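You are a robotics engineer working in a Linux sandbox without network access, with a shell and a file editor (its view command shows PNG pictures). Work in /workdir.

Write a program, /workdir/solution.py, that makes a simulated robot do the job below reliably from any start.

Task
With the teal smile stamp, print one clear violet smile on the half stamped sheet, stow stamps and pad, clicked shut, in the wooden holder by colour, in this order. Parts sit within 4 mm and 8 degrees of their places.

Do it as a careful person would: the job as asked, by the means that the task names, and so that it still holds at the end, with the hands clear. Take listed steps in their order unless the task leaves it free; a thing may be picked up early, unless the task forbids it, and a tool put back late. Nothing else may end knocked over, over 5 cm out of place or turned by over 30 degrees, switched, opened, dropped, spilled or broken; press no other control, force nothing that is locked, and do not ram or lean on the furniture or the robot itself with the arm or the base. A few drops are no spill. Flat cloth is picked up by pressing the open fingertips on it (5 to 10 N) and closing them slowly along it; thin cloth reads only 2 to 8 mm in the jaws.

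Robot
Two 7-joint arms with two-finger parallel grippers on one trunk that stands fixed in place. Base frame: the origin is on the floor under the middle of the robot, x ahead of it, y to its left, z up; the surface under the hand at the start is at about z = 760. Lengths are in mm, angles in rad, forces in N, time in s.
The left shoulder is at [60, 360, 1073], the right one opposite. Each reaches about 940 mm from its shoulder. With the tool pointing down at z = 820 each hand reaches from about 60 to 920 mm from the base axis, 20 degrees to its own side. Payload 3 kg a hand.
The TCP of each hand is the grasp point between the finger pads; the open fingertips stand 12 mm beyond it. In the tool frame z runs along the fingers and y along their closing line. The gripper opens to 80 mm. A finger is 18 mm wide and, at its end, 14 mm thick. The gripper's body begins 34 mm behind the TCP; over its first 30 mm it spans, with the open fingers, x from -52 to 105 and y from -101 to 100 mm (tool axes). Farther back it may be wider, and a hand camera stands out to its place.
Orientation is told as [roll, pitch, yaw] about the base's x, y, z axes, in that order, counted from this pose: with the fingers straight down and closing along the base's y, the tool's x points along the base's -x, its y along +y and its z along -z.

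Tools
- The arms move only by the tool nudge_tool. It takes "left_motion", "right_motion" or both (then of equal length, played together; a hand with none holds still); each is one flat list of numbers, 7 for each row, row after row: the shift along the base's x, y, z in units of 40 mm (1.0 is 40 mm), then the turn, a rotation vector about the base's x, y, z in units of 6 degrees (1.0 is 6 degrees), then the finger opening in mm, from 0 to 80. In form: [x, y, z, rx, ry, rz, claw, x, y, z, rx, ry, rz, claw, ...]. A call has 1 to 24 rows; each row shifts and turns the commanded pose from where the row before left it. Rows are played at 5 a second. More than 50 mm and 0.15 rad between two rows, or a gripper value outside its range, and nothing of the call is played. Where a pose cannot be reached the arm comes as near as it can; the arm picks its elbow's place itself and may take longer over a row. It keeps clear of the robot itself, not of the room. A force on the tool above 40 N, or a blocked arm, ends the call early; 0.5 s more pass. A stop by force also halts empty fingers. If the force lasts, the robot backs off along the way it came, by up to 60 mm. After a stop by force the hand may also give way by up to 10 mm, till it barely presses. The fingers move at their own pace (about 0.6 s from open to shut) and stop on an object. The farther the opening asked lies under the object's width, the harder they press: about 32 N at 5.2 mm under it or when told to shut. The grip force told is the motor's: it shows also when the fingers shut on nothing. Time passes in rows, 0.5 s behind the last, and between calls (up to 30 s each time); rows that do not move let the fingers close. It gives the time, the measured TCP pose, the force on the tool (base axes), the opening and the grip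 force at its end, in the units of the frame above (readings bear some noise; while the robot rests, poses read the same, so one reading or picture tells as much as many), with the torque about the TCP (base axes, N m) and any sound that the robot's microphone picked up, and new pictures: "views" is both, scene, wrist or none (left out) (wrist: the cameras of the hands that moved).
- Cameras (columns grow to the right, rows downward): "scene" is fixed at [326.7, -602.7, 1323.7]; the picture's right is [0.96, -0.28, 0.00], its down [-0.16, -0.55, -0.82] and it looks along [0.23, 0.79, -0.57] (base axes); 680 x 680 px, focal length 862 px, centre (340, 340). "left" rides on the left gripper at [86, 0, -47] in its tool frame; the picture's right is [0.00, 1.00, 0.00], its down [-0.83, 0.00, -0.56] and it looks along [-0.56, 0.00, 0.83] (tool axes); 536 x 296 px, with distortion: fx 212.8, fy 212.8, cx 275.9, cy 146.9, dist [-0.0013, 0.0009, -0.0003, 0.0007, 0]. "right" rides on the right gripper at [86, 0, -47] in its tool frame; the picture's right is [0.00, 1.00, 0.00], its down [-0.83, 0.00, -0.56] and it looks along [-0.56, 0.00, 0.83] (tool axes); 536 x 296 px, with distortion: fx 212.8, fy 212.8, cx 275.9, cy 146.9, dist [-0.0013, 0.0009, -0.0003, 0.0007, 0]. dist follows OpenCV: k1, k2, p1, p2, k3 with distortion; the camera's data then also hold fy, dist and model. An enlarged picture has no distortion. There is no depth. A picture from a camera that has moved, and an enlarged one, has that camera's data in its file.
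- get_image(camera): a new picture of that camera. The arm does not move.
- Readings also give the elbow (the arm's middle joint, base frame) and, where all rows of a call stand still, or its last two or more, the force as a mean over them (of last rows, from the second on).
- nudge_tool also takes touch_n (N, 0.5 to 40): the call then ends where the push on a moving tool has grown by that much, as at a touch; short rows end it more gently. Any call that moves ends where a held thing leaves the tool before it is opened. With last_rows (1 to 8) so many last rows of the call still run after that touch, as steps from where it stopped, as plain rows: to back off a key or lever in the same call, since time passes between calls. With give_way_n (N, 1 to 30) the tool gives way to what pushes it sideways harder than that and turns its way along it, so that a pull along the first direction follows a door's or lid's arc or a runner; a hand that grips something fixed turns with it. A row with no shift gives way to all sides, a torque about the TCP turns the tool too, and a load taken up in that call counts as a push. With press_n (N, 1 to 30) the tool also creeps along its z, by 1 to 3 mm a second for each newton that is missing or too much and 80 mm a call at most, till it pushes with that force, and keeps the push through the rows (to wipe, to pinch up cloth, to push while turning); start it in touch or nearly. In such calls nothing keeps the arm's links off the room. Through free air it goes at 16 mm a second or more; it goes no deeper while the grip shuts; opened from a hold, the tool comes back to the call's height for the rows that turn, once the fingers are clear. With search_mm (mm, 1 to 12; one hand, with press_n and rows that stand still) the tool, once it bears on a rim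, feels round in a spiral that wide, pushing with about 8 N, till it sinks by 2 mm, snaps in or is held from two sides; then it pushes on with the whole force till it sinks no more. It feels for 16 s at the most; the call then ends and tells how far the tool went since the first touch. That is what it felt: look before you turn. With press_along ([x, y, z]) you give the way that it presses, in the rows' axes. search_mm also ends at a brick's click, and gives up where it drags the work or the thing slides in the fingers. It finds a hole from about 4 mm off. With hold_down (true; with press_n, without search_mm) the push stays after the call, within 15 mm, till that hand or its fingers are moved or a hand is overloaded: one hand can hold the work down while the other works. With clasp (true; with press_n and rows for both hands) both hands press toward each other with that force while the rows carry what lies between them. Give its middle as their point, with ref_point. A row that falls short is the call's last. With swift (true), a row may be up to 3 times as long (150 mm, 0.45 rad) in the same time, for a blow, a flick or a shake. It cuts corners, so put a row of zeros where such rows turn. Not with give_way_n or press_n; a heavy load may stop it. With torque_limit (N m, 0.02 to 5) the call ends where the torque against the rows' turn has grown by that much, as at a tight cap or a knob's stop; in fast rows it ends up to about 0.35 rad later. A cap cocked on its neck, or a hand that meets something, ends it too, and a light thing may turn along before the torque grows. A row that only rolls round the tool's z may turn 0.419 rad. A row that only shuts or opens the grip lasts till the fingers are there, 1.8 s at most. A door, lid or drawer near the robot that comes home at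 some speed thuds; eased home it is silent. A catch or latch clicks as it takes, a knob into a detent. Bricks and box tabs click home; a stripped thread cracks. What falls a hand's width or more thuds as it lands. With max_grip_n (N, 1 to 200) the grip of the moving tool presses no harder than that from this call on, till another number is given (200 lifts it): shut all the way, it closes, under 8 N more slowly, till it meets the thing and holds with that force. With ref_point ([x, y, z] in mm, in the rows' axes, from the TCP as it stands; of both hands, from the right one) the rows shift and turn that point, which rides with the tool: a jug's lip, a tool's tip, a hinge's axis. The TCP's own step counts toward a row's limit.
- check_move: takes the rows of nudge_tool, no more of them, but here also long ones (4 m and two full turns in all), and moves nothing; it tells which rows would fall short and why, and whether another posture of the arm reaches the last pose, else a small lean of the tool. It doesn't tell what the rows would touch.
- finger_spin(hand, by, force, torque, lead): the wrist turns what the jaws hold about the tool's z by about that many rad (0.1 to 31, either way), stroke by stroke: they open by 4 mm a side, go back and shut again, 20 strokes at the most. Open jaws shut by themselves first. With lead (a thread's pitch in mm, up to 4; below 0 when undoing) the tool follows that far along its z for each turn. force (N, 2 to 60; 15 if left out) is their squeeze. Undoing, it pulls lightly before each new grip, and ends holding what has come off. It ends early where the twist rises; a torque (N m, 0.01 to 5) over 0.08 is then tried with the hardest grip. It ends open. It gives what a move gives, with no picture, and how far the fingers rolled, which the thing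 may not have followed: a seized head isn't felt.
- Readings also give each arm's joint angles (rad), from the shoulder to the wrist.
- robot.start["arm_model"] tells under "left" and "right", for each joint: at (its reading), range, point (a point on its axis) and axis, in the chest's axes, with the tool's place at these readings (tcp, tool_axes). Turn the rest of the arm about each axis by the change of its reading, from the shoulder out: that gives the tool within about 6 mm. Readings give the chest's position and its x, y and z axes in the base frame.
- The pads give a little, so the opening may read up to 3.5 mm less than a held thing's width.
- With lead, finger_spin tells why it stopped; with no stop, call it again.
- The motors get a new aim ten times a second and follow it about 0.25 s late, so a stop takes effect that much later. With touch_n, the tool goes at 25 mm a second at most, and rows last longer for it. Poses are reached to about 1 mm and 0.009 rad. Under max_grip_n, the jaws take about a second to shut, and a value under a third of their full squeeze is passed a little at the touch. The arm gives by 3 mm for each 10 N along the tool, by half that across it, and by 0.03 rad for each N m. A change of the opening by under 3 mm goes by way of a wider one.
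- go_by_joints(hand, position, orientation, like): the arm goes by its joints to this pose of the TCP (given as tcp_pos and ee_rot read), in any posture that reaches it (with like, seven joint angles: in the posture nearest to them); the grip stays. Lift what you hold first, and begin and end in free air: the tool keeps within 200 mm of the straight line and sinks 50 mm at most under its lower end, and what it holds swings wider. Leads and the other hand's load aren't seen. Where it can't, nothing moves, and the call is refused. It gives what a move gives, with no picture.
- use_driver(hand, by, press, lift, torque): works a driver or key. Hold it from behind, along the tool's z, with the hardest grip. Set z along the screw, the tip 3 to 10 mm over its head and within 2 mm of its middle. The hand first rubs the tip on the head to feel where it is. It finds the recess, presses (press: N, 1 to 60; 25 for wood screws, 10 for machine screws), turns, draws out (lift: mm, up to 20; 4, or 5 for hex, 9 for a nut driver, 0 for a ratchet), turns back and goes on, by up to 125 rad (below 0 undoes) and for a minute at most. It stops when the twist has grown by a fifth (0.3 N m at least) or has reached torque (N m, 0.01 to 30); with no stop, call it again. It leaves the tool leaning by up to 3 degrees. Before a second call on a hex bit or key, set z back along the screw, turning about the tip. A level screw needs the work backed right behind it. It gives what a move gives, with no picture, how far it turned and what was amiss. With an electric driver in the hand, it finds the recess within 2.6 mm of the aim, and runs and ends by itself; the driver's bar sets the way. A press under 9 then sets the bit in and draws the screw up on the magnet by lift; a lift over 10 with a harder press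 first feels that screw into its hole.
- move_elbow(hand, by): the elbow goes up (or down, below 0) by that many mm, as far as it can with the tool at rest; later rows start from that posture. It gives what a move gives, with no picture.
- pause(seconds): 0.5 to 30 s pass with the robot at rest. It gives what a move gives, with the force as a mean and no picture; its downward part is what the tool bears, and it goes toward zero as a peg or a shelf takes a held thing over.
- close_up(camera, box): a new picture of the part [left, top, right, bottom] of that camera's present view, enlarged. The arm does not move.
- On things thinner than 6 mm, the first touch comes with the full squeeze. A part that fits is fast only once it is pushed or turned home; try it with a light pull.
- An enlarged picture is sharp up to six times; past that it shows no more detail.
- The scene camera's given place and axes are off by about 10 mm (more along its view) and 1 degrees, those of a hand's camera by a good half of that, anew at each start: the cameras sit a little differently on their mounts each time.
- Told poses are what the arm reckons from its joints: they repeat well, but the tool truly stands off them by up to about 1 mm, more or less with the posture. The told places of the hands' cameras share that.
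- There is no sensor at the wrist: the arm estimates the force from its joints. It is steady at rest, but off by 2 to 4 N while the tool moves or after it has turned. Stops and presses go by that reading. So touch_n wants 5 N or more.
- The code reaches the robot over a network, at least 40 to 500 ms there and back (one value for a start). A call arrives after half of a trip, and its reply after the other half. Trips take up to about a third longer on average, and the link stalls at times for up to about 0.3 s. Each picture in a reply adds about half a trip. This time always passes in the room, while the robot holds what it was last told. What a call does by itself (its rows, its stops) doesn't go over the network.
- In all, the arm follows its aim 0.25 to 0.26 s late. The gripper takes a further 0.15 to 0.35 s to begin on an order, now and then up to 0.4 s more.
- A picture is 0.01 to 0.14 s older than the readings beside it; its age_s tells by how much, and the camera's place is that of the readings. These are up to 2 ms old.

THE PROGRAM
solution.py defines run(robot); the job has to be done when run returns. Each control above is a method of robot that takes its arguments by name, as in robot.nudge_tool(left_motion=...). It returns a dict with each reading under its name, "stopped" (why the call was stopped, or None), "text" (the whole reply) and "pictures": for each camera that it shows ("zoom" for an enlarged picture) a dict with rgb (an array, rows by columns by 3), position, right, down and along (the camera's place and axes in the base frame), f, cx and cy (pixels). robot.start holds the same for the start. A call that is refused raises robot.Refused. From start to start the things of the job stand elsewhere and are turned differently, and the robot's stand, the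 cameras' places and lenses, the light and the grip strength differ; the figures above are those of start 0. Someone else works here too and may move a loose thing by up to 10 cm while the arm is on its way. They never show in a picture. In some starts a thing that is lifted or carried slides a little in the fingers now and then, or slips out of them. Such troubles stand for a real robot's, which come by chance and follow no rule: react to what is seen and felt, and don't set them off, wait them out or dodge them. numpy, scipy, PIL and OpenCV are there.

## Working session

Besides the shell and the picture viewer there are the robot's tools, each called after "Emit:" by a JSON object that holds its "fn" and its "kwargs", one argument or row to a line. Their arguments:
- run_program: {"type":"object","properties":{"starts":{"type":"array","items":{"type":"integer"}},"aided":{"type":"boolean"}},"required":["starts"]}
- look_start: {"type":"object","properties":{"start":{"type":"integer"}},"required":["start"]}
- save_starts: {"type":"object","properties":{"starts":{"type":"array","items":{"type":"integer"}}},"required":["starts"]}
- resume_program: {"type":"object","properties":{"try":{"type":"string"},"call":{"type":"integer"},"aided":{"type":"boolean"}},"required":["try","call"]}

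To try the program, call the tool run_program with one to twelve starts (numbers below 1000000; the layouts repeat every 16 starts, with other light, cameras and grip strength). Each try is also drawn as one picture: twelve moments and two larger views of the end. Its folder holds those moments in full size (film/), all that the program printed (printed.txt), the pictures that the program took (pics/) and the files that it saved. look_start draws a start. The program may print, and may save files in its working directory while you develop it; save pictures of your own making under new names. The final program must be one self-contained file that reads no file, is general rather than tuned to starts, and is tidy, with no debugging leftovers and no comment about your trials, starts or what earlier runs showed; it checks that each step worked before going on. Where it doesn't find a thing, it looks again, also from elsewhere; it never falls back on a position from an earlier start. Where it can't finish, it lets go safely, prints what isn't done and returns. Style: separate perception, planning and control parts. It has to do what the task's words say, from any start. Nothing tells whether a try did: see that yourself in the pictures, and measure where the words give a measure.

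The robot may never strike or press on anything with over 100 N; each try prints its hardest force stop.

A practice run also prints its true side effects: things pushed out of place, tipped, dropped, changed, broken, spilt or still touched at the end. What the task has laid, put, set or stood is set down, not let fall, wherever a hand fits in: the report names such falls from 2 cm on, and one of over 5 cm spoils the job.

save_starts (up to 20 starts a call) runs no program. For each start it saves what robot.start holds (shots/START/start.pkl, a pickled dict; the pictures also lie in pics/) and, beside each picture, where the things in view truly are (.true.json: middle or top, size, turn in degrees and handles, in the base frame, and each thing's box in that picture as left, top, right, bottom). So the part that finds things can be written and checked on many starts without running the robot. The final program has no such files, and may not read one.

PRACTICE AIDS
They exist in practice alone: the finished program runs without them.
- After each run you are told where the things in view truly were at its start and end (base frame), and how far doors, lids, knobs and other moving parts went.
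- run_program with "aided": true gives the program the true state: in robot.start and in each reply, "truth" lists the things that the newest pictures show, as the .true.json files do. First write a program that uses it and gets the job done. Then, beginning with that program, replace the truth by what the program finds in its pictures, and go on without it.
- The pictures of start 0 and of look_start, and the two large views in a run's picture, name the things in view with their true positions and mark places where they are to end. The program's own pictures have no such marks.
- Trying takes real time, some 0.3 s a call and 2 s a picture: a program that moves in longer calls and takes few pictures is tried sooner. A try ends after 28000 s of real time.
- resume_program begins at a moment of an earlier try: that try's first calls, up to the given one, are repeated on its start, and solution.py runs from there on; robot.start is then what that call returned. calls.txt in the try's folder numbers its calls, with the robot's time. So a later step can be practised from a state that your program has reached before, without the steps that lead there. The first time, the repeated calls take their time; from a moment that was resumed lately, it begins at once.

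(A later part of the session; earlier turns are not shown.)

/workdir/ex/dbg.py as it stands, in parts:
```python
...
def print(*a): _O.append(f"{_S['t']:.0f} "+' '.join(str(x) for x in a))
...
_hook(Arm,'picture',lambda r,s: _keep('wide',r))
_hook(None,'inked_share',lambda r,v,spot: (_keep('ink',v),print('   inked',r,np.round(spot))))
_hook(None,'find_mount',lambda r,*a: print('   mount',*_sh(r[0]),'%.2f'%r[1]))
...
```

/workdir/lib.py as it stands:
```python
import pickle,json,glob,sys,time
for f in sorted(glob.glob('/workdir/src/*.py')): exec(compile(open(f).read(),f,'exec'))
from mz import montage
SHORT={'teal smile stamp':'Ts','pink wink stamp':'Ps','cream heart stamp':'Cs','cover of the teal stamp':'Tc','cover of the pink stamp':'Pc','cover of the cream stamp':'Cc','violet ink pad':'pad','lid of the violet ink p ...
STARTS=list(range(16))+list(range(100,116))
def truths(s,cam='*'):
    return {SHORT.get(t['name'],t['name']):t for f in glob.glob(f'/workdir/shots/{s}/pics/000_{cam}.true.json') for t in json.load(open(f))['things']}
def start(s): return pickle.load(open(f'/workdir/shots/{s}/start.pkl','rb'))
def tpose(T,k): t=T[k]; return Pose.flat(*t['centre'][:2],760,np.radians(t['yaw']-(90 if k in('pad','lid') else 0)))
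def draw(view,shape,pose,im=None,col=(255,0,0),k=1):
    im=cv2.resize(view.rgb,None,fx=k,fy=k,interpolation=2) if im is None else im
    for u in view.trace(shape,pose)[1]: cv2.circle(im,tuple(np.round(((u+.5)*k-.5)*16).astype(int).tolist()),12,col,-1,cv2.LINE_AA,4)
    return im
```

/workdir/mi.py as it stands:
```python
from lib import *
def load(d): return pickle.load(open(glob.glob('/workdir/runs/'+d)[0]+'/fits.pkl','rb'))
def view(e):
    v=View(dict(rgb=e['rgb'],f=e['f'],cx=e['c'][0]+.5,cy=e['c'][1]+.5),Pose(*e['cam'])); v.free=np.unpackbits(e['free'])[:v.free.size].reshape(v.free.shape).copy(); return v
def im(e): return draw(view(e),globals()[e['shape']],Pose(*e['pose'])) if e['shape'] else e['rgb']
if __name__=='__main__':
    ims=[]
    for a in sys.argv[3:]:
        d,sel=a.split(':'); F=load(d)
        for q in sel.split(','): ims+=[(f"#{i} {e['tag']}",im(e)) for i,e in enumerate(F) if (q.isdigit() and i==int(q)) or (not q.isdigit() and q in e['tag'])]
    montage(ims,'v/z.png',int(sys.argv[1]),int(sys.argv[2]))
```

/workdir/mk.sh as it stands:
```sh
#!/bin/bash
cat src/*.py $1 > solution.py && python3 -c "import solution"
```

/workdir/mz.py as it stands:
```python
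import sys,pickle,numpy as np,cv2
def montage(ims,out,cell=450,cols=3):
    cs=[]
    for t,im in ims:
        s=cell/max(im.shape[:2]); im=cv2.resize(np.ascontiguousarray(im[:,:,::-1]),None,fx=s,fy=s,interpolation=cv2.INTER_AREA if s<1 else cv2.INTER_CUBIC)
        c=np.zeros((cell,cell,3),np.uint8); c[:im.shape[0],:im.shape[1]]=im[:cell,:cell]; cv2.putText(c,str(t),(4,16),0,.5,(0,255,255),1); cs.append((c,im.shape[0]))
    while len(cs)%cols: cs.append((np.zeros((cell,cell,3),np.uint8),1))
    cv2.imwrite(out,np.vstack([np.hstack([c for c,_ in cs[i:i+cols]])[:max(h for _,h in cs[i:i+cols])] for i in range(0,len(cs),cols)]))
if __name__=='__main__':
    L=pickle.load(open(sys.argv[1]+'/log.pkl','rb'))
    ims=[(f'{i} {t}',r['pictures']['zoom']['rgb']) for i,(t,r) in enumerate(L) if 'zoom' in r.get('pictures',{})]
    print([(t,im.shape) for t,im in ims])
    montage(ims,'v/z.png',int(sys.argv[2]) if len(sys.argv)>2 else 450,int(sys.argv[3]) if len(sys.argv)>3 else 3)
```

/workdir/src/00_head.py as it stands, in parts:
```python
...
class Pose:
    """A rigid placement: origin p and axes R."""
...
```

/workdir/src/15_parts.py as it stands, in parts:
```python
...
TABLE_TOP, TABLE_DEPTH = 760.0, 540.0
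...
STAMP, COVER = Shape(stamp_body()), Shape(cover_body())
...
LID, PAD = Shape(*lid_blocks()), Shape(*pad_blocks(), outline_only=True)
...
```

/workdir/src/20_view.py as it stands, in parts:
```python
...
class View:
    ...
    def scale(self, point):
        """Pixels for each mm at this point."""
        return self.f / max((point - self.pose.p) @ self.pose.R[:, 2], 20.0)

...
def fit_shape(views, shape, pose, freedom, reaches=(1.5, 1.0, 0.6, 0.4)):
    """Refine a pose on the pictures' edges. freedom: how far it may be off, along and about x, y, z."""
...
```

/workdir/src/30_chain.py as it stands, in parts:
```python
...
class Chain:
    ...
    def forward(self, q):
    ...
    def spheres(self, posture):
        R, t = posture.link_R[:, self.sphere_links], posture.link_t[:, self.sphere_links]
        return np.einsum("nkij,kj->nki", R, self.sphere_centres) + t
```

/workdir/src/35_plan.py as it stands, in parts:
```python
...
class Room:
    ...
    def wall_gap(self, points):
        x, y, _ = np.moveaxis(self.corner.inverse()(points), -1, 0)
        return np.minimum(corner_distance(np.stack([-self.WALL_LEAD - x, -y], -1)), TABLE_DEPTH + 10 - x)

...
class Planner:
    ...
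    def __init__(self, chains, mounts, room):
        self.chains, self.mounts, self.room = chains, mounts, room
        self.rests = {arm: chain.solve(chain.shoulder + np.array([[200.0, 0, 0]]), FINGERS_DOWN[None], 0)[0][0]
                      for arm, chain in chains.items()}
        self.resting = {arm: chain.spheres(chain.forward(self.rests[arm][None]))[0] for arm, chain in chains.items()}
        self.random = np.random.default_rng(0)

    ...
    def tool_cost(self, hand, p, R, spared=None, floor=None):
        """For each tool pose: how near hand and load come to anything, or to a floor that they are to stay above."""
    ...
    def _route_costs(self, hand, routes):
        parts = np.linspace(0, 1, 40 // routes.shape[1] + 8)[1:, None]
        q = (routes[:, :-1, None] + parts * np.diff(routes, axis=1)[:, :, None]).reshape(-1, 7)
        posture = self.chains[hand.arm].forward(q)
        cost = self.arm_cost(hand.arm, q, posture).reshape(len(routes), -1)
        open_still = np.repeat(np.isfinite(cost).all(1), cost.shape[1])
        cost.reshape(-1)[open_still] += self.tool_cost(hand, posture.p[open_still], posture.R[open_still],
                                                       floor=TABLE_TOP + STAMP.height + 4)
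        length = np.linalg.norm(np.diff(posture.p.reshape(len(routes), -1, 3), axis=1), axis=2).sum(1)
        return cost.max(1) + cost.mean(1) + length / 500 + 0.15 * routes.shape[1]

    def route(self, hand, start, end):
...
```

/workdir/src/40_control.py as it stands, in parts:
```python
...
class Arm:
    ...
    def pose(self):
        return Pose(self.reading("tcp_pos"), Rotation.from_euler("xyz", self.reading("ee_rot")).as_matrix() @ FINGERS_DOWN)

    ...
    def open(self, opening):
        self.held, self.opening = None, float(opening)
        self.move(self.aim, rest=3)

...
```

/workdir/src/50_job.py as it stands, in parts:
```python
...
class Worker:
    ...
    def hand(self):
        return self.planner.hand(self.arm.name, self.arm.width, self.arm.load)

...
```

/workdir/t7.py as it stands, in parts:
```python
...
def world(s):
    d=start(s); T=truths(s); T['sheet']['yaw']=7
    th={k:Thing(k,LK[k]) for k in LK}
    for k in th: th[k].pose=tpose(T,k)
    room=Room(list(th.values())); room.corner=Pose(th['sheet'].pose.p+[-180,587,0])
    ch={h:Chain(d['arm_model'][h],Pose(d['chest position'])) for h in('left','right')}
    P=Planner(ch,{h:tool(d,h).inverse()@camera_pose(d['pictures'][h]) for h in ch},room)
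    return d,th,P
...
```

View /workdir/start0/pics/000_scene.png

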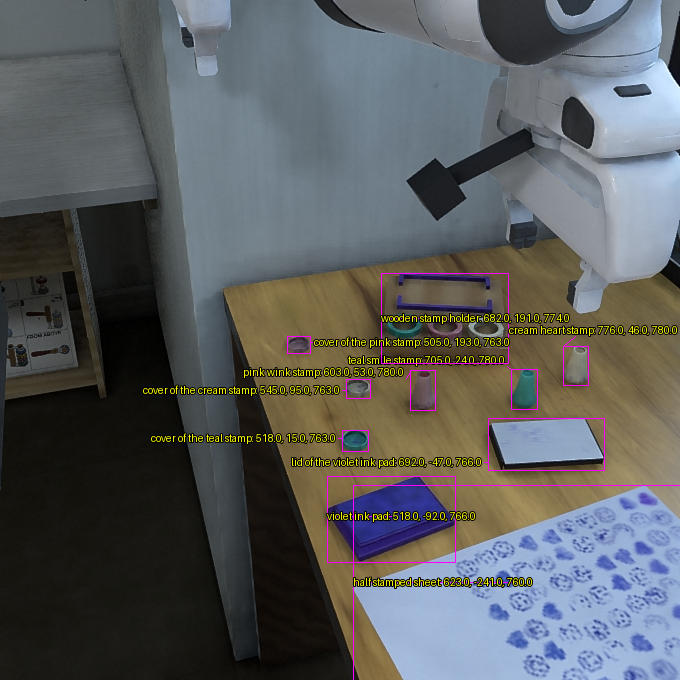

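```bash
cd /workdir && cat > t8.py <<'E'
from t7 import *
for s in range(16):
    d,th,P=world(s)
    out=[]
    for arm in('left','right'):
        ch=P.chains[arm]
        for nm,q in(('start',np.array(d[arm+'_joint angles'])),('rest',P.rests[arm])):
            q=q[None]; po=ch.forward(q); c=ch.spheres(po); other=P.resting['right' if arm=='left' else 'left']
            h=P.hand(arm,80)
            out.append(f"{arm[0]}{nm} ends %.2f wall %.0f apart %.0f tool %.1f"%(np.minimum(q-ch.range[:,0],ch.range[:,1]-q).min(),(P.room.wall_gap(c)-ch.sphere_radii).min(),np.linalg.norm(c[0][:,None]-other,axis=2).min(),P.tool_cost(h,po.p,po.R)[0]))
    print(s,' | '.join(out),np.round(P.room.corner.p), d['left_tcp_pos'])
print(P.rests, P.chains['left'].range)
E
python3 t8.py
```

```text
0 lstart ends 0.52 wall 23 apart 479 tool 1.9 | lrest ends 0.07 wall 91 apart 560 tool 0.0 | rstart ends 1.13 wall 319 apart 494 tool 0.0 | rrest ends 0.07 wall 614 apart 560 tool 0.0 [443. 346. 760.] [426.8, 230.0, 1095.9]
1 lstart ends 0.66 wall 4 apart 427 tool 2.9 | lrest ends 0.07 wall 191 apart 560 tool 0.0 | rstart ends 0.66 wall 400 apart 595 tool 0.0 | rrest ends 0.07 wall 527 apart 560 tool 0.0 [543. 196. 760.] [464.6, 139.2, 1055.4]
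2 lstart ends 0.46 wall 35 apart 478 tool 0.9 | lrest ends 0.07 wall 141 apart 560 tool 0.0 | rstart ends 0.75 wall 389 apart 436 tool 0.0 | rrest ends 0.07 wall 633 apart 560 tool 0.0 [493. 346. 760.] [432.1, 220.2, 1051.5]
3 lstart ends 0.59 wall 17 apart 372 tool 1.0 | lrest ends 0.07 wall 141 apart 560 tool 0.0 | rstart ends 0.69 wall 368 apart 600 tool 0.0 | rrest ends 0.07 wall 457 apart 560 tool 0.0 [493. 146. 760.] [401.7, 84.7, 1055.7]
4 lstart ends 0.56 wall 17 apart 374 tool 0.9 | lrest ends 0.07 wall 141 apart 560 tool 0.0 | rstart ends 0.90 wall 344 apart 590 tool 0.0 | rrest ends 0.07 wall 457 apart 560 tool 0.0 [493. 146. 760.] [401.7, 86.3, 1039.3]
5 lstart ends 0.42 wall 19 apart 504 tool 1.2 | lrest ends 0.07 wall 141 apart 560 tool 0.0 | rstart ends 1.27 wall 316 apart 553 tool 0.0 | rrest ends 0.07 wall 633 apart 560 tool 0.0 [493. 346. 760.] [404.4, 268.1, 1085.5]
6 lstart ends 0.38 wall 19 apart 495 tool 2.9 | lrest ends 0.07 wall 141 apart 560 tool 0.0 | rstart ends 1.12 wall 344 apart 574 tool 0.0 | rrest ends 0.07 wall 633 apart 560 tool 0.0 [493. 346. 760.] [416.4, 248.7, 1038.8]
7 lstart ends 0.45 wall 46 apart 411 tool 0.0 | lrest ends 0.07 wall 141 apart 560 tool 0.0 | rstart ends 1.07 wall 372 apart 563 tool 0.0 | rrest ends 0.07 wall 543 apart 560 tool 0.0 [493. 246. 760.] [382.4, 149.7, 1062.0]
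8 lstart ends 0.44 wall 41 apart 501 tool 0.2 | lrest ends 0.07 wall 95 apart 560 tool 0.0 | rstart ends 1.41 wall 266 apart 541 tool 0.0 | rrest ends 0.07 wall 661 apart 560 tool 0.0 [443. 396. 760.] [408.9, 261.1, 1090.0]
9 lstart ends 0.41 wall 47 apart 422 tool 0.0 | lrest ends 0.07 wall 141 apart 560 tool 0.0 | rstart ends 0.96 wall 360 apart 535 tool 0.0 | rrest ends 0.07 wall 543 apart 560 tool 0.0 [493. 246. 760.] [376.1, 164.7, 1058.3]
10 lstart ends 0.44 wall 27 apart 483 tool 2.4 | lrest ends 0.07 wall 141 apart 560 tool 0.0 | rstart ends 0.86 wall 425 apart 484 tool 0.0 | rrest ends 0.07 wall 633 apart 560 tool 0.0 [493. 346. 760.] [425.8, 232.6, 1055.3]
11 lstart ends 0.69 wall 5 apart 431 tool inf | lrest ends 0.07 wall 141 apart 560 tool 0.0 | rstart ends 0.96 wall 344 apart 525 tool 0.0 | rrest ends 0.07 wall 543 apart 560 tool 0.0 [493. 246. 760.] [462.4, 147.4, 1083.2]
12 lstart ends 0.41 wall 40 apart 582 tool 0.3 | lrest ends 0.07 wall 129 apart 560 tool 0.0 | rstart ends 0.97 wall 434 apart 335 tool 0.0 | rrest ends 0.07 wall 679 apart 560 tool 0.0 [443. 496. 760.] [408.6, 361.6, 1089.8]
13 lstart ends 0.40 wall 4 apart 495 tool 2.9 | lrest ends 0.07 wall 141 apart 560 tool 0.0 | rstart ends 0.81 wall 406 apart 506 tool 0.0 | rrest ends 0.07 wall 588 apart 560 tool 0.0 [493. 296. 760.] [415.3, 250.3, 1056.1]
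14 lstart ends 0.45 wall 19 apart 491 tool 2.9 | lrest ends 0.07 wall 141 apart 560 tool 0.0 | rstart ends 0.95 wall 400 apart 526 tool 0.0 | rrest ends 0.07 wall 633 apart 560 tool 0.0 [493. 346. 760.] [417.1, 247.6, 1077.5]
15 lstart ends 0.20 wall 51 apart 462 tool 0.0 | lrest ends 0.07 wall 91 apart 560 tool 0.0 | rstart ends 0.96 wall 335 apart 547 tool 0.0 | rrest ends 0.07 wall 614 apart 560 tool 0.0 [443. 346. 760.] [338.5, 232.2, 1034.0]
{'left': array([-1.59958702e-04, -1.27955731e+00, -1.81739041e-04,  2.96704868e+00,
       -5.14027182e-05,  1.45417131e+00, -2.74039194e-04]), 'right': array([ 1.86501806e-04, -1.27942018e+00, -1.06929691e-04,  2.96705789e+00,
       -1.23911810e-04,  1.45388412e+00,  2.97721122e-04])} [[-2.86234  2.86234]
 [-1.72788  1.72788]
 [-2.86234  2.86234]
 [ 0.10472  3.03687]
 [-2.86234  2.86234]
 [-0.57596  3.12414]
 [-3.64774  2.07694]]
```

```bash
cd /workdir && python3 - <<'E'
import re
p='src/35_plan.py'; s=open(p).read()
s=s.replace("np.array([[200.0, 0, 0]])","np.array([[230.0, 0, 15]])")
s=s.replace("""                                                       floor=TABLE_TOP + STAMP.height + 4)
        length""","""                                                       floor=TABLE_TOP + STAMP.height + 4)
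        leaving = np.abs(q - routes[0, 0]).max(1).reshape(cost.shape) < 0.04
        cost[leaving] = np.minimum(cost[leaving], 4)
        length""")
open(p,'w').write(s)
E
python3 t8.py | head -2; ./mk.sh ex/dbg.py
```

```text
0 lstart ends 0.52 wall 23 apart 470 tool 1.9 | lrest ends 0.16 wall 61 apart 560 tool 0.0 | rstart ends 1.13 wall 319 apart 477 tool 0.0 | rrest ends 0.16 wall 604 apart 560 tool 0.0 [443. 346. 760.] [426.8, 230.0, 1095.9]
1 lstart ends 0.66 wall 4 apart 416 tool 2.9 | lrest ends 0.16 wall 161 apart 560 tool 0.0 | rstart ends 0.66 wall 400 apart 585 tool 0.0 | rrest ends 0.16 wall 510 apart 560 tool 0.0 [543. 196. 760.] [464.6, 139.2, 1055.4]
```

Emit:
{"fn": "run_program", "kwargs": {
  "starts": [0],
  "aided": true
}}

```text
start 0: the program ran to its end; ended at 354 s after 309 calls; force stops 0; side effects: none; picture: runs/016_start0/film.png
truly, at the start (base frame, mm): teal smile stamp middle [705.0, 24.0, 780.0], turned -113.0 degrees; half stamped sheet middle [623.0, -241.0, 760.0], its own corners [[463.0, -155.0, 760.0], [489.0, -364.0, 760.0], [784.0, -327.0, 760.0], [758.0, -119.0, 761.0]], 100% lying open; wooden stamp holder middle [682.0, 191.0, 774.0], turned -112.0 degrees; violet ink pad middle [518.0, -92.0, 766.0], turned 100.0 degrees; cover of the teal stamp middle [518.0, 15.0, 763.0], turned 7.0 degrees; cover of the pink stamp middle [505.0, 193.0, 763.0], turned 86.0 degrees; cover of the cream stamp middle [545.0, 95.0, 763.0], turned 87.0 degrees; lid of the violet ink pad middle [692.0, -47.0, 766.0], turned -102.0 degrees; pink wink stamp middle [603.0, 53.0, 780.0], turned 87.0 degrees; cream heart stamp middle [776.0, 46.0, 780.0], turned -21.0 degrees
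truly, at the end (base frame, mm): teal smile stamp middle [623.0, 165.0, 802.0], turned 155.0 degrees; half stamped sheet middle [623.0, -241.0, 760.0], its own corners [[463.0, -155.0, 760.0], [489.0, -363.0, 760.0], [784.0, -327.0, 760.0], [758.0, -119.0, 761.0]], 100% lying open; wooden stamp holder middle [682.0, 191.0, 774.0], turned -112.0 degrees; violet ink pad middle [695.0, 223.0, 786.0], turned -112.0 degrees; cover of the teal stamp middle [623.0, 165.0, 783.0], turned -84.0 degrees; cover of the pink stamp middle [664.0, 147.0, 783.0], turned 52.0 degrees; cover of the cream stamp middle [708.0, 131.0, 783.0], turned 143.0 degrees; lid of the violet ink pad middle [694.0, 220.0, 790.0], turned 68.0 degrees; pink wink stamp middle [664.0, 147.0, 802.0], turned 75.0 degrees; cream heart stamp middle [708.0, 131.0, 802.0], turned 10.0 degrees
65 ink 0.37946992006731173 | 269 shut the pad: the pad stayed on the table | 288 shut the pad: the pad stayed on the table | 307 shut the pad: the pad stayed on the table | 354 cpu 27
```

```bash
cd /workdir && cut -c1-170 runs/016_start0/out.txt
```

```text
0    mount [86.0, 3.3, -45.4] [-34.1, 0.1, 89.5] 0.98
0    mount [81.6, 5.2, -48.8] [-34.1, -0.6, 89.1] 0.98
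0    corner ([440.2, 349.8, 760.0], [0.0, -0.0, 0.4])
8    corner None
8    #2 see holder [682.8, 189.5, 760.0] [0.0, 0.0, -111.3] d 1.5 sup 0.71 seen 1.00 col 1.00 ([682.0, 191.0, 774.0], -112.0, 0)
8    #3 see pad [520.3, -94.1, 760.0] [0.0, -0.0, 10.1] d 1.1 sup 0.98 seen 1.00 col 1.00 ([518.0, -92.0, 766.0], 100.0, 0)
8    #4 see lid [694.3, -47.6, 760.0] [0.0, 0.0, 168.6] d 0.7 sup 0.82 seen 1.00 col 1.00 ([692.0, -47.0, 766.0], -102.0, 0)
8    #5 see teal stamp [706.5, 23.7, 760.0] [-0.0, -0.0, 0.4] d 2.0 sup 0.92 seen 1.00 col 1.00 ([705.0, 24.0, 780.0], -113.0, 0)
8    #6 see pink stamp [604.9, 51.8, 760.0] [0.0, -0.0, 0.4] d 1.1 sup 0.71 seen 1.00 col 1.00 ([603.0, 53.0, 780.0], 87.0, 0)
8    #7 see cream stamp [778.0, 45.9, 760.0] [-0.0, -0.0, 0.4] d 0.5 sup 0.80 seen 1.00 col 1.00 ([776.0, 46.0, 780.0], -21.0, 0)
8    #8 see teal cover [520.2, 13.3, 760.0] [0.0, -0.0, 0.4] d 1.1 sup 0.96 seen 1.00 col 1.00 ([518.0, 15.0, 763.0], 7.0, 0)
8    #9 see pink cover [506.6, 190.2, 760.0] [0.0, -0.0, 0.4] d 3.0 sup 0.97 seen 0.77 col 1.00 ([505.0, 193.0, 763.0], 86.0, 0)
8    #10 see cream cover [547.4, 93.7, 760.0] [0.0, -0.0, 0.4] d 1.9 sup 0.96 seen 1.00 col 1.00 ([545.0, 95.0, 763.0], 87.0, 0)
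8    #11 see sheet [626.8, -242.3, 760.0] [-0.0, -0.0, 7.2] d 2.5 sup 0.99 seen 0.80 col 1.00 ([623.0, -241.0, 760.0], None, None)
8    #12 see sheet [626.8, -242.3, 760.0] [-0.0, -0.0, 7.2] d 0.1 sup 1.00 seen 0.80 col 1.00 ([623.0, -241.0, 760.0], None, None)
8 done: find the things
8    grip teal stamp ('right', 0, [0.0, 0.0, 31.0], 5)
20    #13 see teal stamp [704.9, 24.2, 760.0] [-0.0, -0.0, 0.4] d 1.7 sup 0.99 seen 1.00 col 1.00 ([705.0, 24.0, 780.0], -113.0, 0)
33    #15 held teal stamp w 18.0 sup 0.38 0.61 SLID [0.8, 0.2, -0.9] [0.2, -1.5, 0.0] (1,)
33    #16 see pad [517.7, -92.3, 760.0] [0.0, -0.0, 10.1] d 3.1 sup 0.92 seen 1.00 col 1.00 ([518.0, -92.0, 766.0], 100.0, 0)
36    #18 held teal stamp w 18.0 sup 0.53 0.78 SLID [-0.5, -0.0, 1.2] [0.1, 1.8, -0.0] (1,)
43    touch [1.0, -0.2, 0.6] w 18.0 ([518.0, -90.0, 792.0], -70.0, 0)
45    press 10 [518.8, -89.5, 803.2] [-2.5, -0.4, 8.1] ([518.0, -89.0, 792.0], -70.0, 0)
49    #19 held teal stamp w 18.0 sup 0.75 0.83 (1,)
49    #20 see sheet [623.2, -241.8, 760.0] [-0.0, -0.0, 7.3] d 3.6 sup 0.98 seen 0.96 col 1.00 ([623.0, -241.0, 760.0], None, None)
53    #22 held teal stamp w 18.0 sup 0.76 0.76 (1,)
59    touch [0.5, 0.1, 0.0] w 18.0 ([530.0, -330.0, 780.0], -59.0, 1)
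61    press 12 [531.1, -329.9, 790.5] [-2.8, -0.9, 13.1] ([531.0, -330.0, 780.0], -59.0, 0)
65    inked 0.37946992006731173 [ 530. -330.  760.]
65 ink 0.37946992006731173
65 done: print the smile
68    #24 held teal stamp w 18.0 sup 0.86 0.86 (0,)
68    #25 see teal cover [517.6, 15.0, 760.0] [-0.0, -0.0, 0.4] d 3.2 sup 0.98 seen 1.00 col 1.00 ([518.0, 15.0, 763.0], 7.0, 0)
70    #27 held teal stamp w 18.0 sup 0.85 0.85 (0,)
77    heard snap
77    touch [0.3, 0.4, -0.5] w 18.0 ([518.0, 15.0, 782.0], -115.0, 0)
79    press 8 [518.5, 15.5, 792.5] [-0.8, -1.4, 8.7] ([518.0, 15.0, 781.0], -115.0, 0)
81    press 10 [518.4, 15.7, 792.4] [0.2, -0.2, 9.9] ([518.0, 16.0, 781.0], -115.0, 0)
84    #28 NOT teal cover [512.1, 8.0, 760.0] [-0.0, -0.0, 0.4] d 8.9 sup 0.01 seen 1.00 col 0.00 ([521.0, 14.0, 820.0], 6.0, 1)
84 done: shut the teal stamp
88    #29 held teal stamp w 18.0 sup 0.77 0.77 (0,)
88    #30 see holder [681.6, 191.3, 760.0] [0.0, 0.0, -111.5] d 2.2 sup 0.77 seen 0.98 col 1.00 ([682.0, 191.0, 774.0], -112.0, 0)
91    #32 held teal stamp w 18.0 sup 0.78 0.78 (0,)
100    touch [0.4, 0.1, 0.0] w 18.0 ([622.0, 165.0, 802.0], 155.0, 0)
105    #33 see teal stamp [622.4, 165.0, 779.8] [-0.0, -0.0, -56.2] d 0.3 sup 0.80 seen 1.00 col 1.00 ([623.0, 165.0, 802.0], 155.0, 0)
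105 done: stow the teal stamp
105    grip pink stamp ('right', 12, [-1.0, 0.0, 32.0], 3)
112    #34 see pink stamp [603.1, 53.4, 760.0] [-0.0, 0.0, 0.4] d 2.4 sup 0.96 seen 1.00 col 0.99 ([603.0, 53.0, 780.0], 87.0, 0)
124    #36 held pink stamp w 18.0 sup 0.58 0.79 SLID [-0.5, 0.1, 0.5] [0.1, -0.2, -0.0] (0,)
124    #37 see pink cover [505.3, 192.8, 760.0] [0.0, -0.0, 0.4] d 3.0 sup 0.98 seen 1.00 col 1.00 ([505.0, 193.0, 763.0], 86.0, 0)
127    #39 held pink stamp w 18.0 sup 0.74 0.77 (0,)
134    heard snap
134    touch [-0.1, 0.2, -0.2] w 18.0 ([505.0, 193.0, 782.0], 109.0, 0)
136    press 8 [506.0, 193.2, 793.0] [-0.5, 0.2, 7.3] ([506.0, 193.0, 781.0], 109.0, 0)
137    press 10 [505.7, 193.7, 793.2] [-0.5, 1.0, 9.4] ([506.0, 194.0, 781.0], 109.0, 0)
141    #40 NOT pink cover [500.6, 199.2, 760.0] [-0.0, -0.0, 0.4] d 7.9 sup 0.01 seen 1.00 col 0.00 ([506.0, 190.0, 820.0], 86.0, 0)
141 done: shut the pink stamp
143    #41 held pink stamp w 18.0 sup 0.84 0.84 (0,)
143    #42 see holder [681.8, 190.3, 760.0] [-0.0, -0.0, -111.5] d 1.1 sup 0.73 seen 0.90 col 1.00 ([682.0, 191.0, 774.0], -112.0, 0)
146    #44 held pink stamp w 18.0 sup 0.80 0.80 (0,)
154    touch [-0.0, 0.5, -0.1] w 18.0 ([664.0, 147.0, 802.0], 75.0, 0)
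160    #45 see pink stamp [664.8, 147.4, 779.8] [-0.0, -0.0, 22.5] d 0.2 sup 0.70 seen 1.00 col 1.00 ([664.0, 147.0, 802.0], 75.0, 0)
160 done: stow the pink stamp
160    grip cream stamp ('left', 12, [-1.0, 0.0, 32.0], 3)
177    #46 see cream stamp [776.7, 46.0, 760.0] [0.0, 0.0, 0.4] d 1.3 sup 0.90 seen 1.00 col 1.00 ([776.0, 46.0, 780.0], -21.0, 0)
190    #48 held cream stamp w 16.5 sup 0.22 0.84 SLID [1.4, 0.1, 5.5] [0.0, -0.3, -0.0] (1,)
191    #49 held cream stamp w 16.5 sup 0.87 0.87 (0,)
191    #50 see cream cover [545.2, 95.4, 760.0] [0.0, -0.0, 0.4] d 2.8 sup 0.98 seen 1.00 col 0.90 ([545.0, 95.0, 763.0], 87.0, 0)
194    #52 held cream stamp w 16.5 sup 0.86 0.86 (0,)
201    heard snap
201    touch [-0.0, 0.1, 0.0] w 16.5 ([546.0, 95.0, 782.0], -46.0, 0)
202    press 8 [545.6, 95.0, 799.0] [-0.1, 0.2, 7.0] ([547.0, 95.0, 781.0], -46.0, 0)
204    press 10 [545.3, 94.6, 798.9] [-0.7, 0.2, 10.1] ([546.0, 95.0, 781.0], -46.0, 1)
208    #53 NOT cream cover [553.9, 97.7, 760.0] [0.0, -0.0, 0.4] d 9.0 sup 0.01 seen 1.00 col 1.00 ([548.0, 94.0, 819.0], 87.0, 0)
208 done: shut the cream stamp
211    #54 held cream stamp w 16.5 sup 0.72 0.78 (0,)
211    #55 see holder [681.4, 190.6, 760.0] [-0.0, -0.0, -111.2] d 0.5 sup 0.78 seen 0.76 col 1.00 ([682.0, 191.0, 774.0], -112.0, 0)
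214    #57 held cream stamp w 16.5 sup 0.73 0.79 (0,)
224    touch [0.1, -0.7, 0.4] w 16.5 ([708.0, 131.0, 802.0], 10.0, 0)
229    #58 see cream stamp [708.7, 131.1, 779.8] [-0.0, -0.0, 33.8] d 1.4 sup 0.72 seen 1.00 col 1.00 ([708.0, 131.0, 802.0], 10.0, 0)
229 done: stow the cream stamp
229    grip lid ('left', -15, [0.0, 0.0, 19.0], 3)
238    #59 see lid [691.9, -47.5, 760.0] [0.0, -0.0, 168.7] d 2.4 sup 0.78 seen 1.00 col 1.00 ([692.0, -47.0, 766.0], -102.0, 0)
251    #61 held lid w 59.0 sup 0.70 0.91 SLID [0.2, 0.1, -0.2] [0.0, 0.3, -0.0] (0,)
251    #62 see pad [516.9, -94.1, 760.0] [0.0, -0.0, 9.9] d 2.0 sup 0.77 seen 1.00 col 1.00 ([517.0, -93.0, 766.0], 100.0, 0)
254    #64 held lid w 59.0 sup 0.90 0.90 (0,)
261    touch [0.4, -0.3, 1.0] w 59.0 ([517.0, -92.0, 771.0], -81.0, 0)
263    press 8 [517.0, -92.3, 782.7] [0.3, -0.1, 8.1] ([517.0, -92.0, 771.0], -81.0, 0)
265    press 14 [517.5, -92.8, 782.3] [-1.9, 2.5, 14.0] ([518.0, -93.0, 770.0], -81.0, 0)
269    #65 see pad [517.5, -94.9, 760.0] [0.0, 0.0, 9.9] d 1.0 sup 0.65 seen 1.00 col 1.00 ([517.0, -94.0, 766.0], 99.0, 0)
269 shut the pad: the pad stayed on the table
270    #66 held lid w 59.0 sup 0.83 0.83 (1,)
270    #67 see pad [517.4, -94.9, 760.0] [0.0, 0.0, 9.8] d 0.9 sup 0.71 seen 1.00 col 1.00 ([517.0, -94.0, 766.0], 99.0, 0)
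273    #69 held lid w 59.0 sup 0.81 0.81 (0,)
280    touch [0.2, -0.0, 1.3] w 59.0 ([518.0, -92.0, 771.0], -81.0, 0)
282    heard snap
282    press 8 [517.3, -93.3, 782.6] [1.1, 2.2, 6.8] ([518.0, -93.0, 770.0], -81.0, 0)
284    press 14 [517.4, -93.4, 782.5] [-1.2, 4.5, 15.7] ([518.0, -93.0, 770.0], -81.0, 0)
285    heard pop
288    #70 see pad [517.3, -95.5, 760.0] [-0.0, 0.0, 9.8] d 0.6 sup 0.65 seen 1.00 col 1.00 ([517.0, -95.0, 766.0], 99.0, 0)
288 shut the pad: the pad stayed on the table
289    #71 held lid w 59.0 sup 0.79 0.79 (0,)
289    #72 see pad [517.4, -96.0, 760.0] [-0.0, 0.0, 9.7] d 1.0 sup 0.73 seen 1.00 col 1.00 ([517.0, -95.0, 766.0], 99.0, 0)
292    #74 held lid w 59.0 sup 0.78 0.78 (0,)
299    touch [-0.2, -0.5, 1.3] w 59.0 ([517.0, -94.0, 771.0], -81.0, 0)
301    press 8 [517.3, -94.3, 782.5] [-1.8, 1.4, 7.8] ([518.0, -94.0, 770.0], -81.0, 0)
303    press 14 [517.3, -94.4, 782.4] [-1.9, 3.0, 13.5] ([518.0, -94.0, 770.0], -81.0, 0)
307    #75 see pad [517.5, -96.2, 760.0] [-0.0, 0.0, 9.8] d 0.2 sup 0.64 seen 1.00 col 1.00 ([518.0, -96.0, 766.0], 99.0, 0)
307 shut the pad: the pad stayed on the table
308    #76 held lid w 58.3 sup 0.04 0.69 SLID [-2.0, -0.1, 6.4] [0.1, -0.6, -0.3] (1,)
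309    #77 held lid w 58.3 sup 0.68 0.84 SLID [0.0, 0.0, 0.2] [0.1, 0.3, -0.2] (0,)
309    #78 see pad [517.1, -96.4, 760.0] [-0.0, 0.0, 9.7] d 0.5 sup 0.75 seen 1.00 col 1.00 ([518.0, -96.0, 766.0], 99.0, 0)
313    #80 held lid w 58.3 sup 0.83 0.83 (1,)
320    touch [-0.1, -0.5, 0.9] w 58.3 ([517.0, -95.0, 771.0], -80.0, 0)
321    heard snap
321    press 8 [517.4, -95.1, 788.9] [-1.3, 0.6, 7.1] ([517.0, -95.0, 770.0], -80.0, 0)
323    press 14 [517.5, -95.3, 788.8] [-1.4, 2.3, 14.5] ([518.0, -95.0, 770.0], -80.0, 0)
328    #81 NOT pad [508.3, -91.5, 760.0] [-0.0, 0.0, 9.7] d 10.1 sup 0.21 seen 1.00 col 0.00 ([492.0, -5.0, 832.0], 100.0, 1)
328 done: shut the pad
331    #82 held pad w 58.3 sup 0.60 0.78 SLID [0.4, -0.0, 0.1] [-0.0, 0.9, -0.1] (0,)
331    #83 see holder [681.9, 191.0, 760.0] [-0.0, -0.0, -111.2] d 0.6 sup 0.67 seen 0.47 col 1.00 ([682.0, 191.0, 774.0], -112.0, 0)
335    #85 held pad w 58.3 sup 0.77 0.77 (1,)
343    touch [0.3, -0.5, 0.2] w 58.3 ([695.0, 223.0, 786.0], -112.0, 0)
348    #86 see pad [694.2, 222.4, 779.8] [0.0, -0.0, 158.8] d 0.2 sup 0.63 seen 1.00 col 1.00 ([695.0, 223.0, 786.0], -112.0, 0)
348 done: stow the pad
354 done: take the hands away
354 cpu 27
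```

View /workdir/runs/016_start0/film.png

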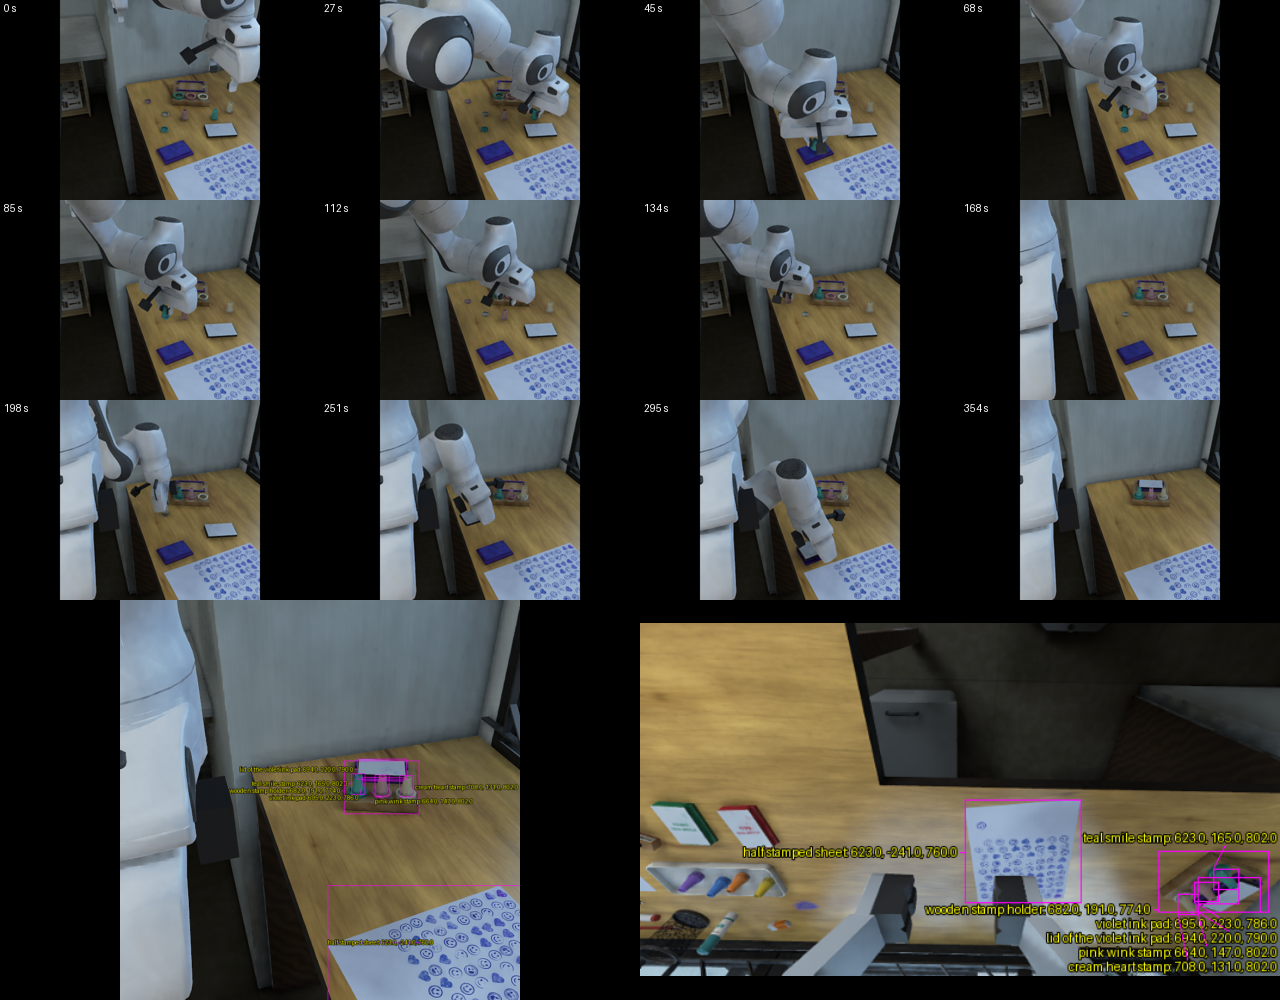

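```bash
cd /workdir && python3 mi.py 536 2 '016_start0:4,59,62,64,65,ink'
```

```text
(no output)
```

View /workdir/v/z.png

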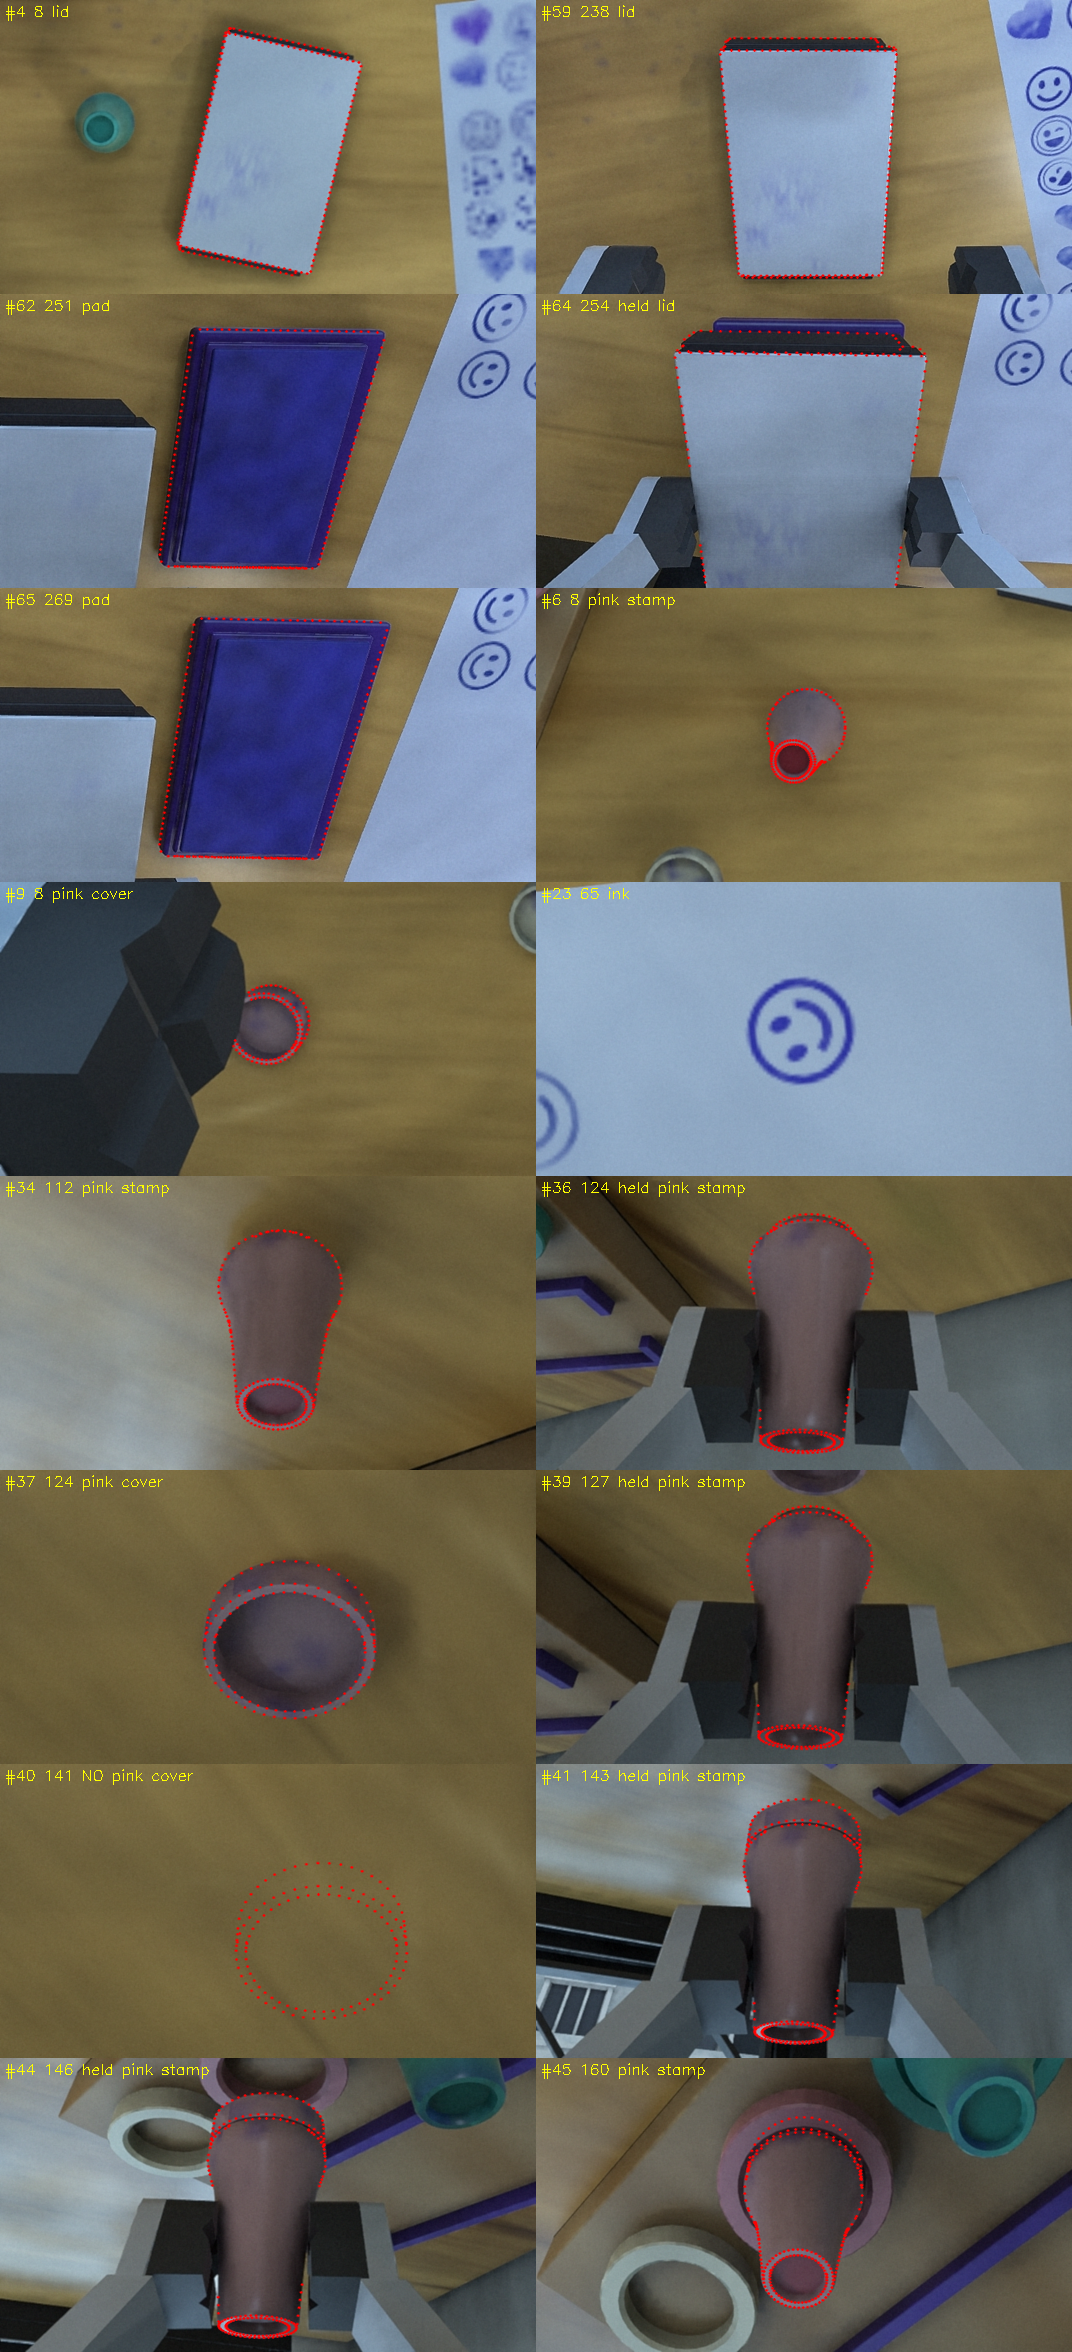

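```bash
cd /workdir && sed -i "s/_keep('ink',v)/_keep('smile',v)/" ex/dbg.py && cat > t9.py <<'E'
from mi import *
F=load('016_start0'); e=F[62]; v=view(e); print(v.rgb.shape,v.scale(Pose(*e['pose']).p))
v.rgb=(255*(v.rgb/255.)**0.55).astype(np.uint8)
a=draw(v,PAD,Pose(*e['pose']),k=4)[80:1140,580:1600]
cv2.imwrite('v/z.png',a[...,::-1])
E
python3 t9.py
```

```text
(294, 536, 3) 2.5780194405976573
```

View /workdir/v/z.png

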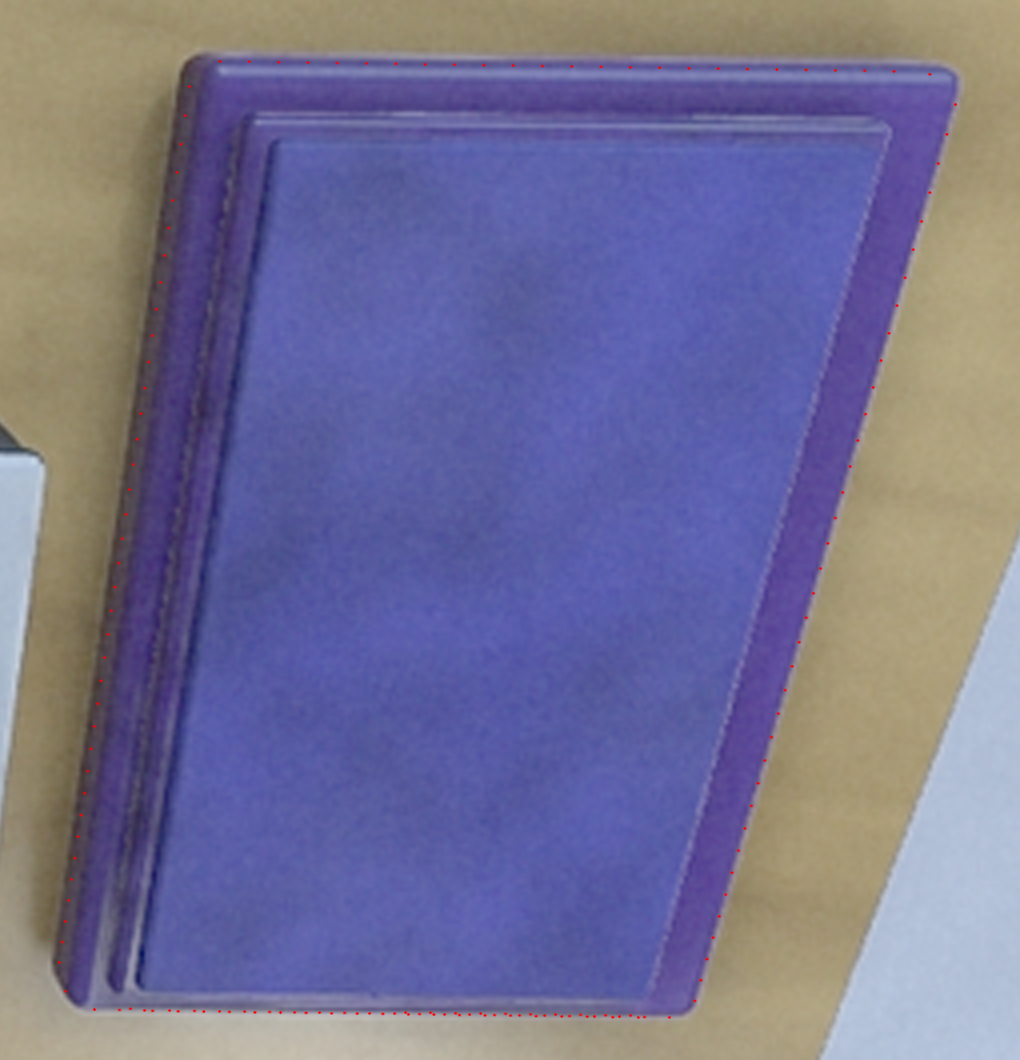

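```bash
cd /workdir && cat > t10.py <<'E'
from mi import *
for d in sys.argv[2:]:
  F=load(d)
  for i,e in enumerate(F):
    if e['shape'] in sys.argv[1].split(',') and 'held' not in e['tag'] and 'NO' not in e['tag']:
        v=view(e); P=Pose(*e['pose']); S=globals()[e['shape']]
        f=fit_shape([v],S,P,[6,6,5,1e-4,1e-4,0.05],(2,1.5,1,0.6,0.4))
        print(d,i,e['tag'],'dist %.0f'%np.linalg.norm(v.pose.p-P.p),np.round(f.pose.p-P.p,1),'sup %.2f'%f.support,np.round(f.pose.p[:2]-e['truth'][e['name']]['centre'][:2],1))
E
python3 t10.py PAD,LID,HOLDER,SHEET 016_start0; python3 -c "
from lib import *
print(truths(0)['pad'],truths(0)['lid'])"
```

```text
016_start0 2 8 holder dist 461 [-0.1  0.4 -0.9] sup 0.77 [ 0.7 -1. ]
016_start0 3 8 pad dist 480 [-0.5 -0.2 -0.9] sup 0.99 [ 1.8 -2.3]
016_start0 4 8 lid dist 423 [0.  0.  0.2] sup 0.80 [ 2.3 -0.6]
016_start0 11 8 sheet dist 496 [0.  0.4 0.8] sup 1.00 [ 3.8 -0.9]
016_start0 12 8 sheet dist 496 [0.  0.4 0.8] sup 1.00 [ 3.8 -0.8]
016_start0 16 33 pad dist 168 [ 0.  -0.2  0.4] sup 0.92 [-0.2 -0.5]
016_start0 20 49 sheet dist 305 [ 0.   0.  -0.1] sup 0.97 [ 0.3 -0.7]
016_start0 30 88 holder dist 234 [ 0.2 -0.  -0.5] sup 0.83 [-0.2  0.3]
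016_start0 42 143 holder dist 229 [ 0.2  0.3 -0.5] sup 0.77 [-0.  -0.4]
016_start0 55 211 holder dist 187 [-0.  -0.1  0.1] sup 0.78 [-0.6 -0.5]
016_start0 59 238 lid dist 159 [ 0.1 -0.   0.3] sup 0.81 [-0.1 -0.5]
016_start0 62 251 pad dist 193 [0.8 1.5 1.5] sup 0.92 [0.7 0.4]
016_start0 65 269 pad dist 192 [0.5 0.5 1.1] sup 0.95 [ 1.  -0.3]
016_start0 67 270 pad dist 191 [0.7 0.7 1.3] sup 0.90 [ 1.1 -0.2]
016_start0 70 288 pad dist 192 [0.7 0.6 1.3] sup 0.90 [1.  0.1]
016_start0 72 289 pad dist 191 [0.2 0.8 0.8] sup 0.97 [ 0.7 -0.1]
016_start0 75 307 pad dist 191 [0.8 0.7 1.4] sup 0.91 [0.2 0.5]
016_start0 78 309 pad dist 197 [0.9 0.6 1.4] sup 0.98 [-0.   0.2]
016_start0 83 331 holder dist 183 [-0.1 -0.1 -0.4] sup 0.68 [-0.2 -0.1]
{'name': 'violet ink pad', 'centre': [518.0, -92.0, 766.0], 'size': [64.0, 95.0, 12.0], 'yaw': 100.0, 'tilt': 0, 'foot_top_z': [760.0, 772.0], 'box': [75, 85, 136, 135]} {'name': 'lid of the violet ink pad', 'centre': [692.0, -47.0, 766.0], 'size': [60.0, 99.0, 12.0], 'yaw': -102.0, 'tilt': 0, 'foot_top_z': [760.0, 772.0], 'box': [142, 160, 173, 197]}
```

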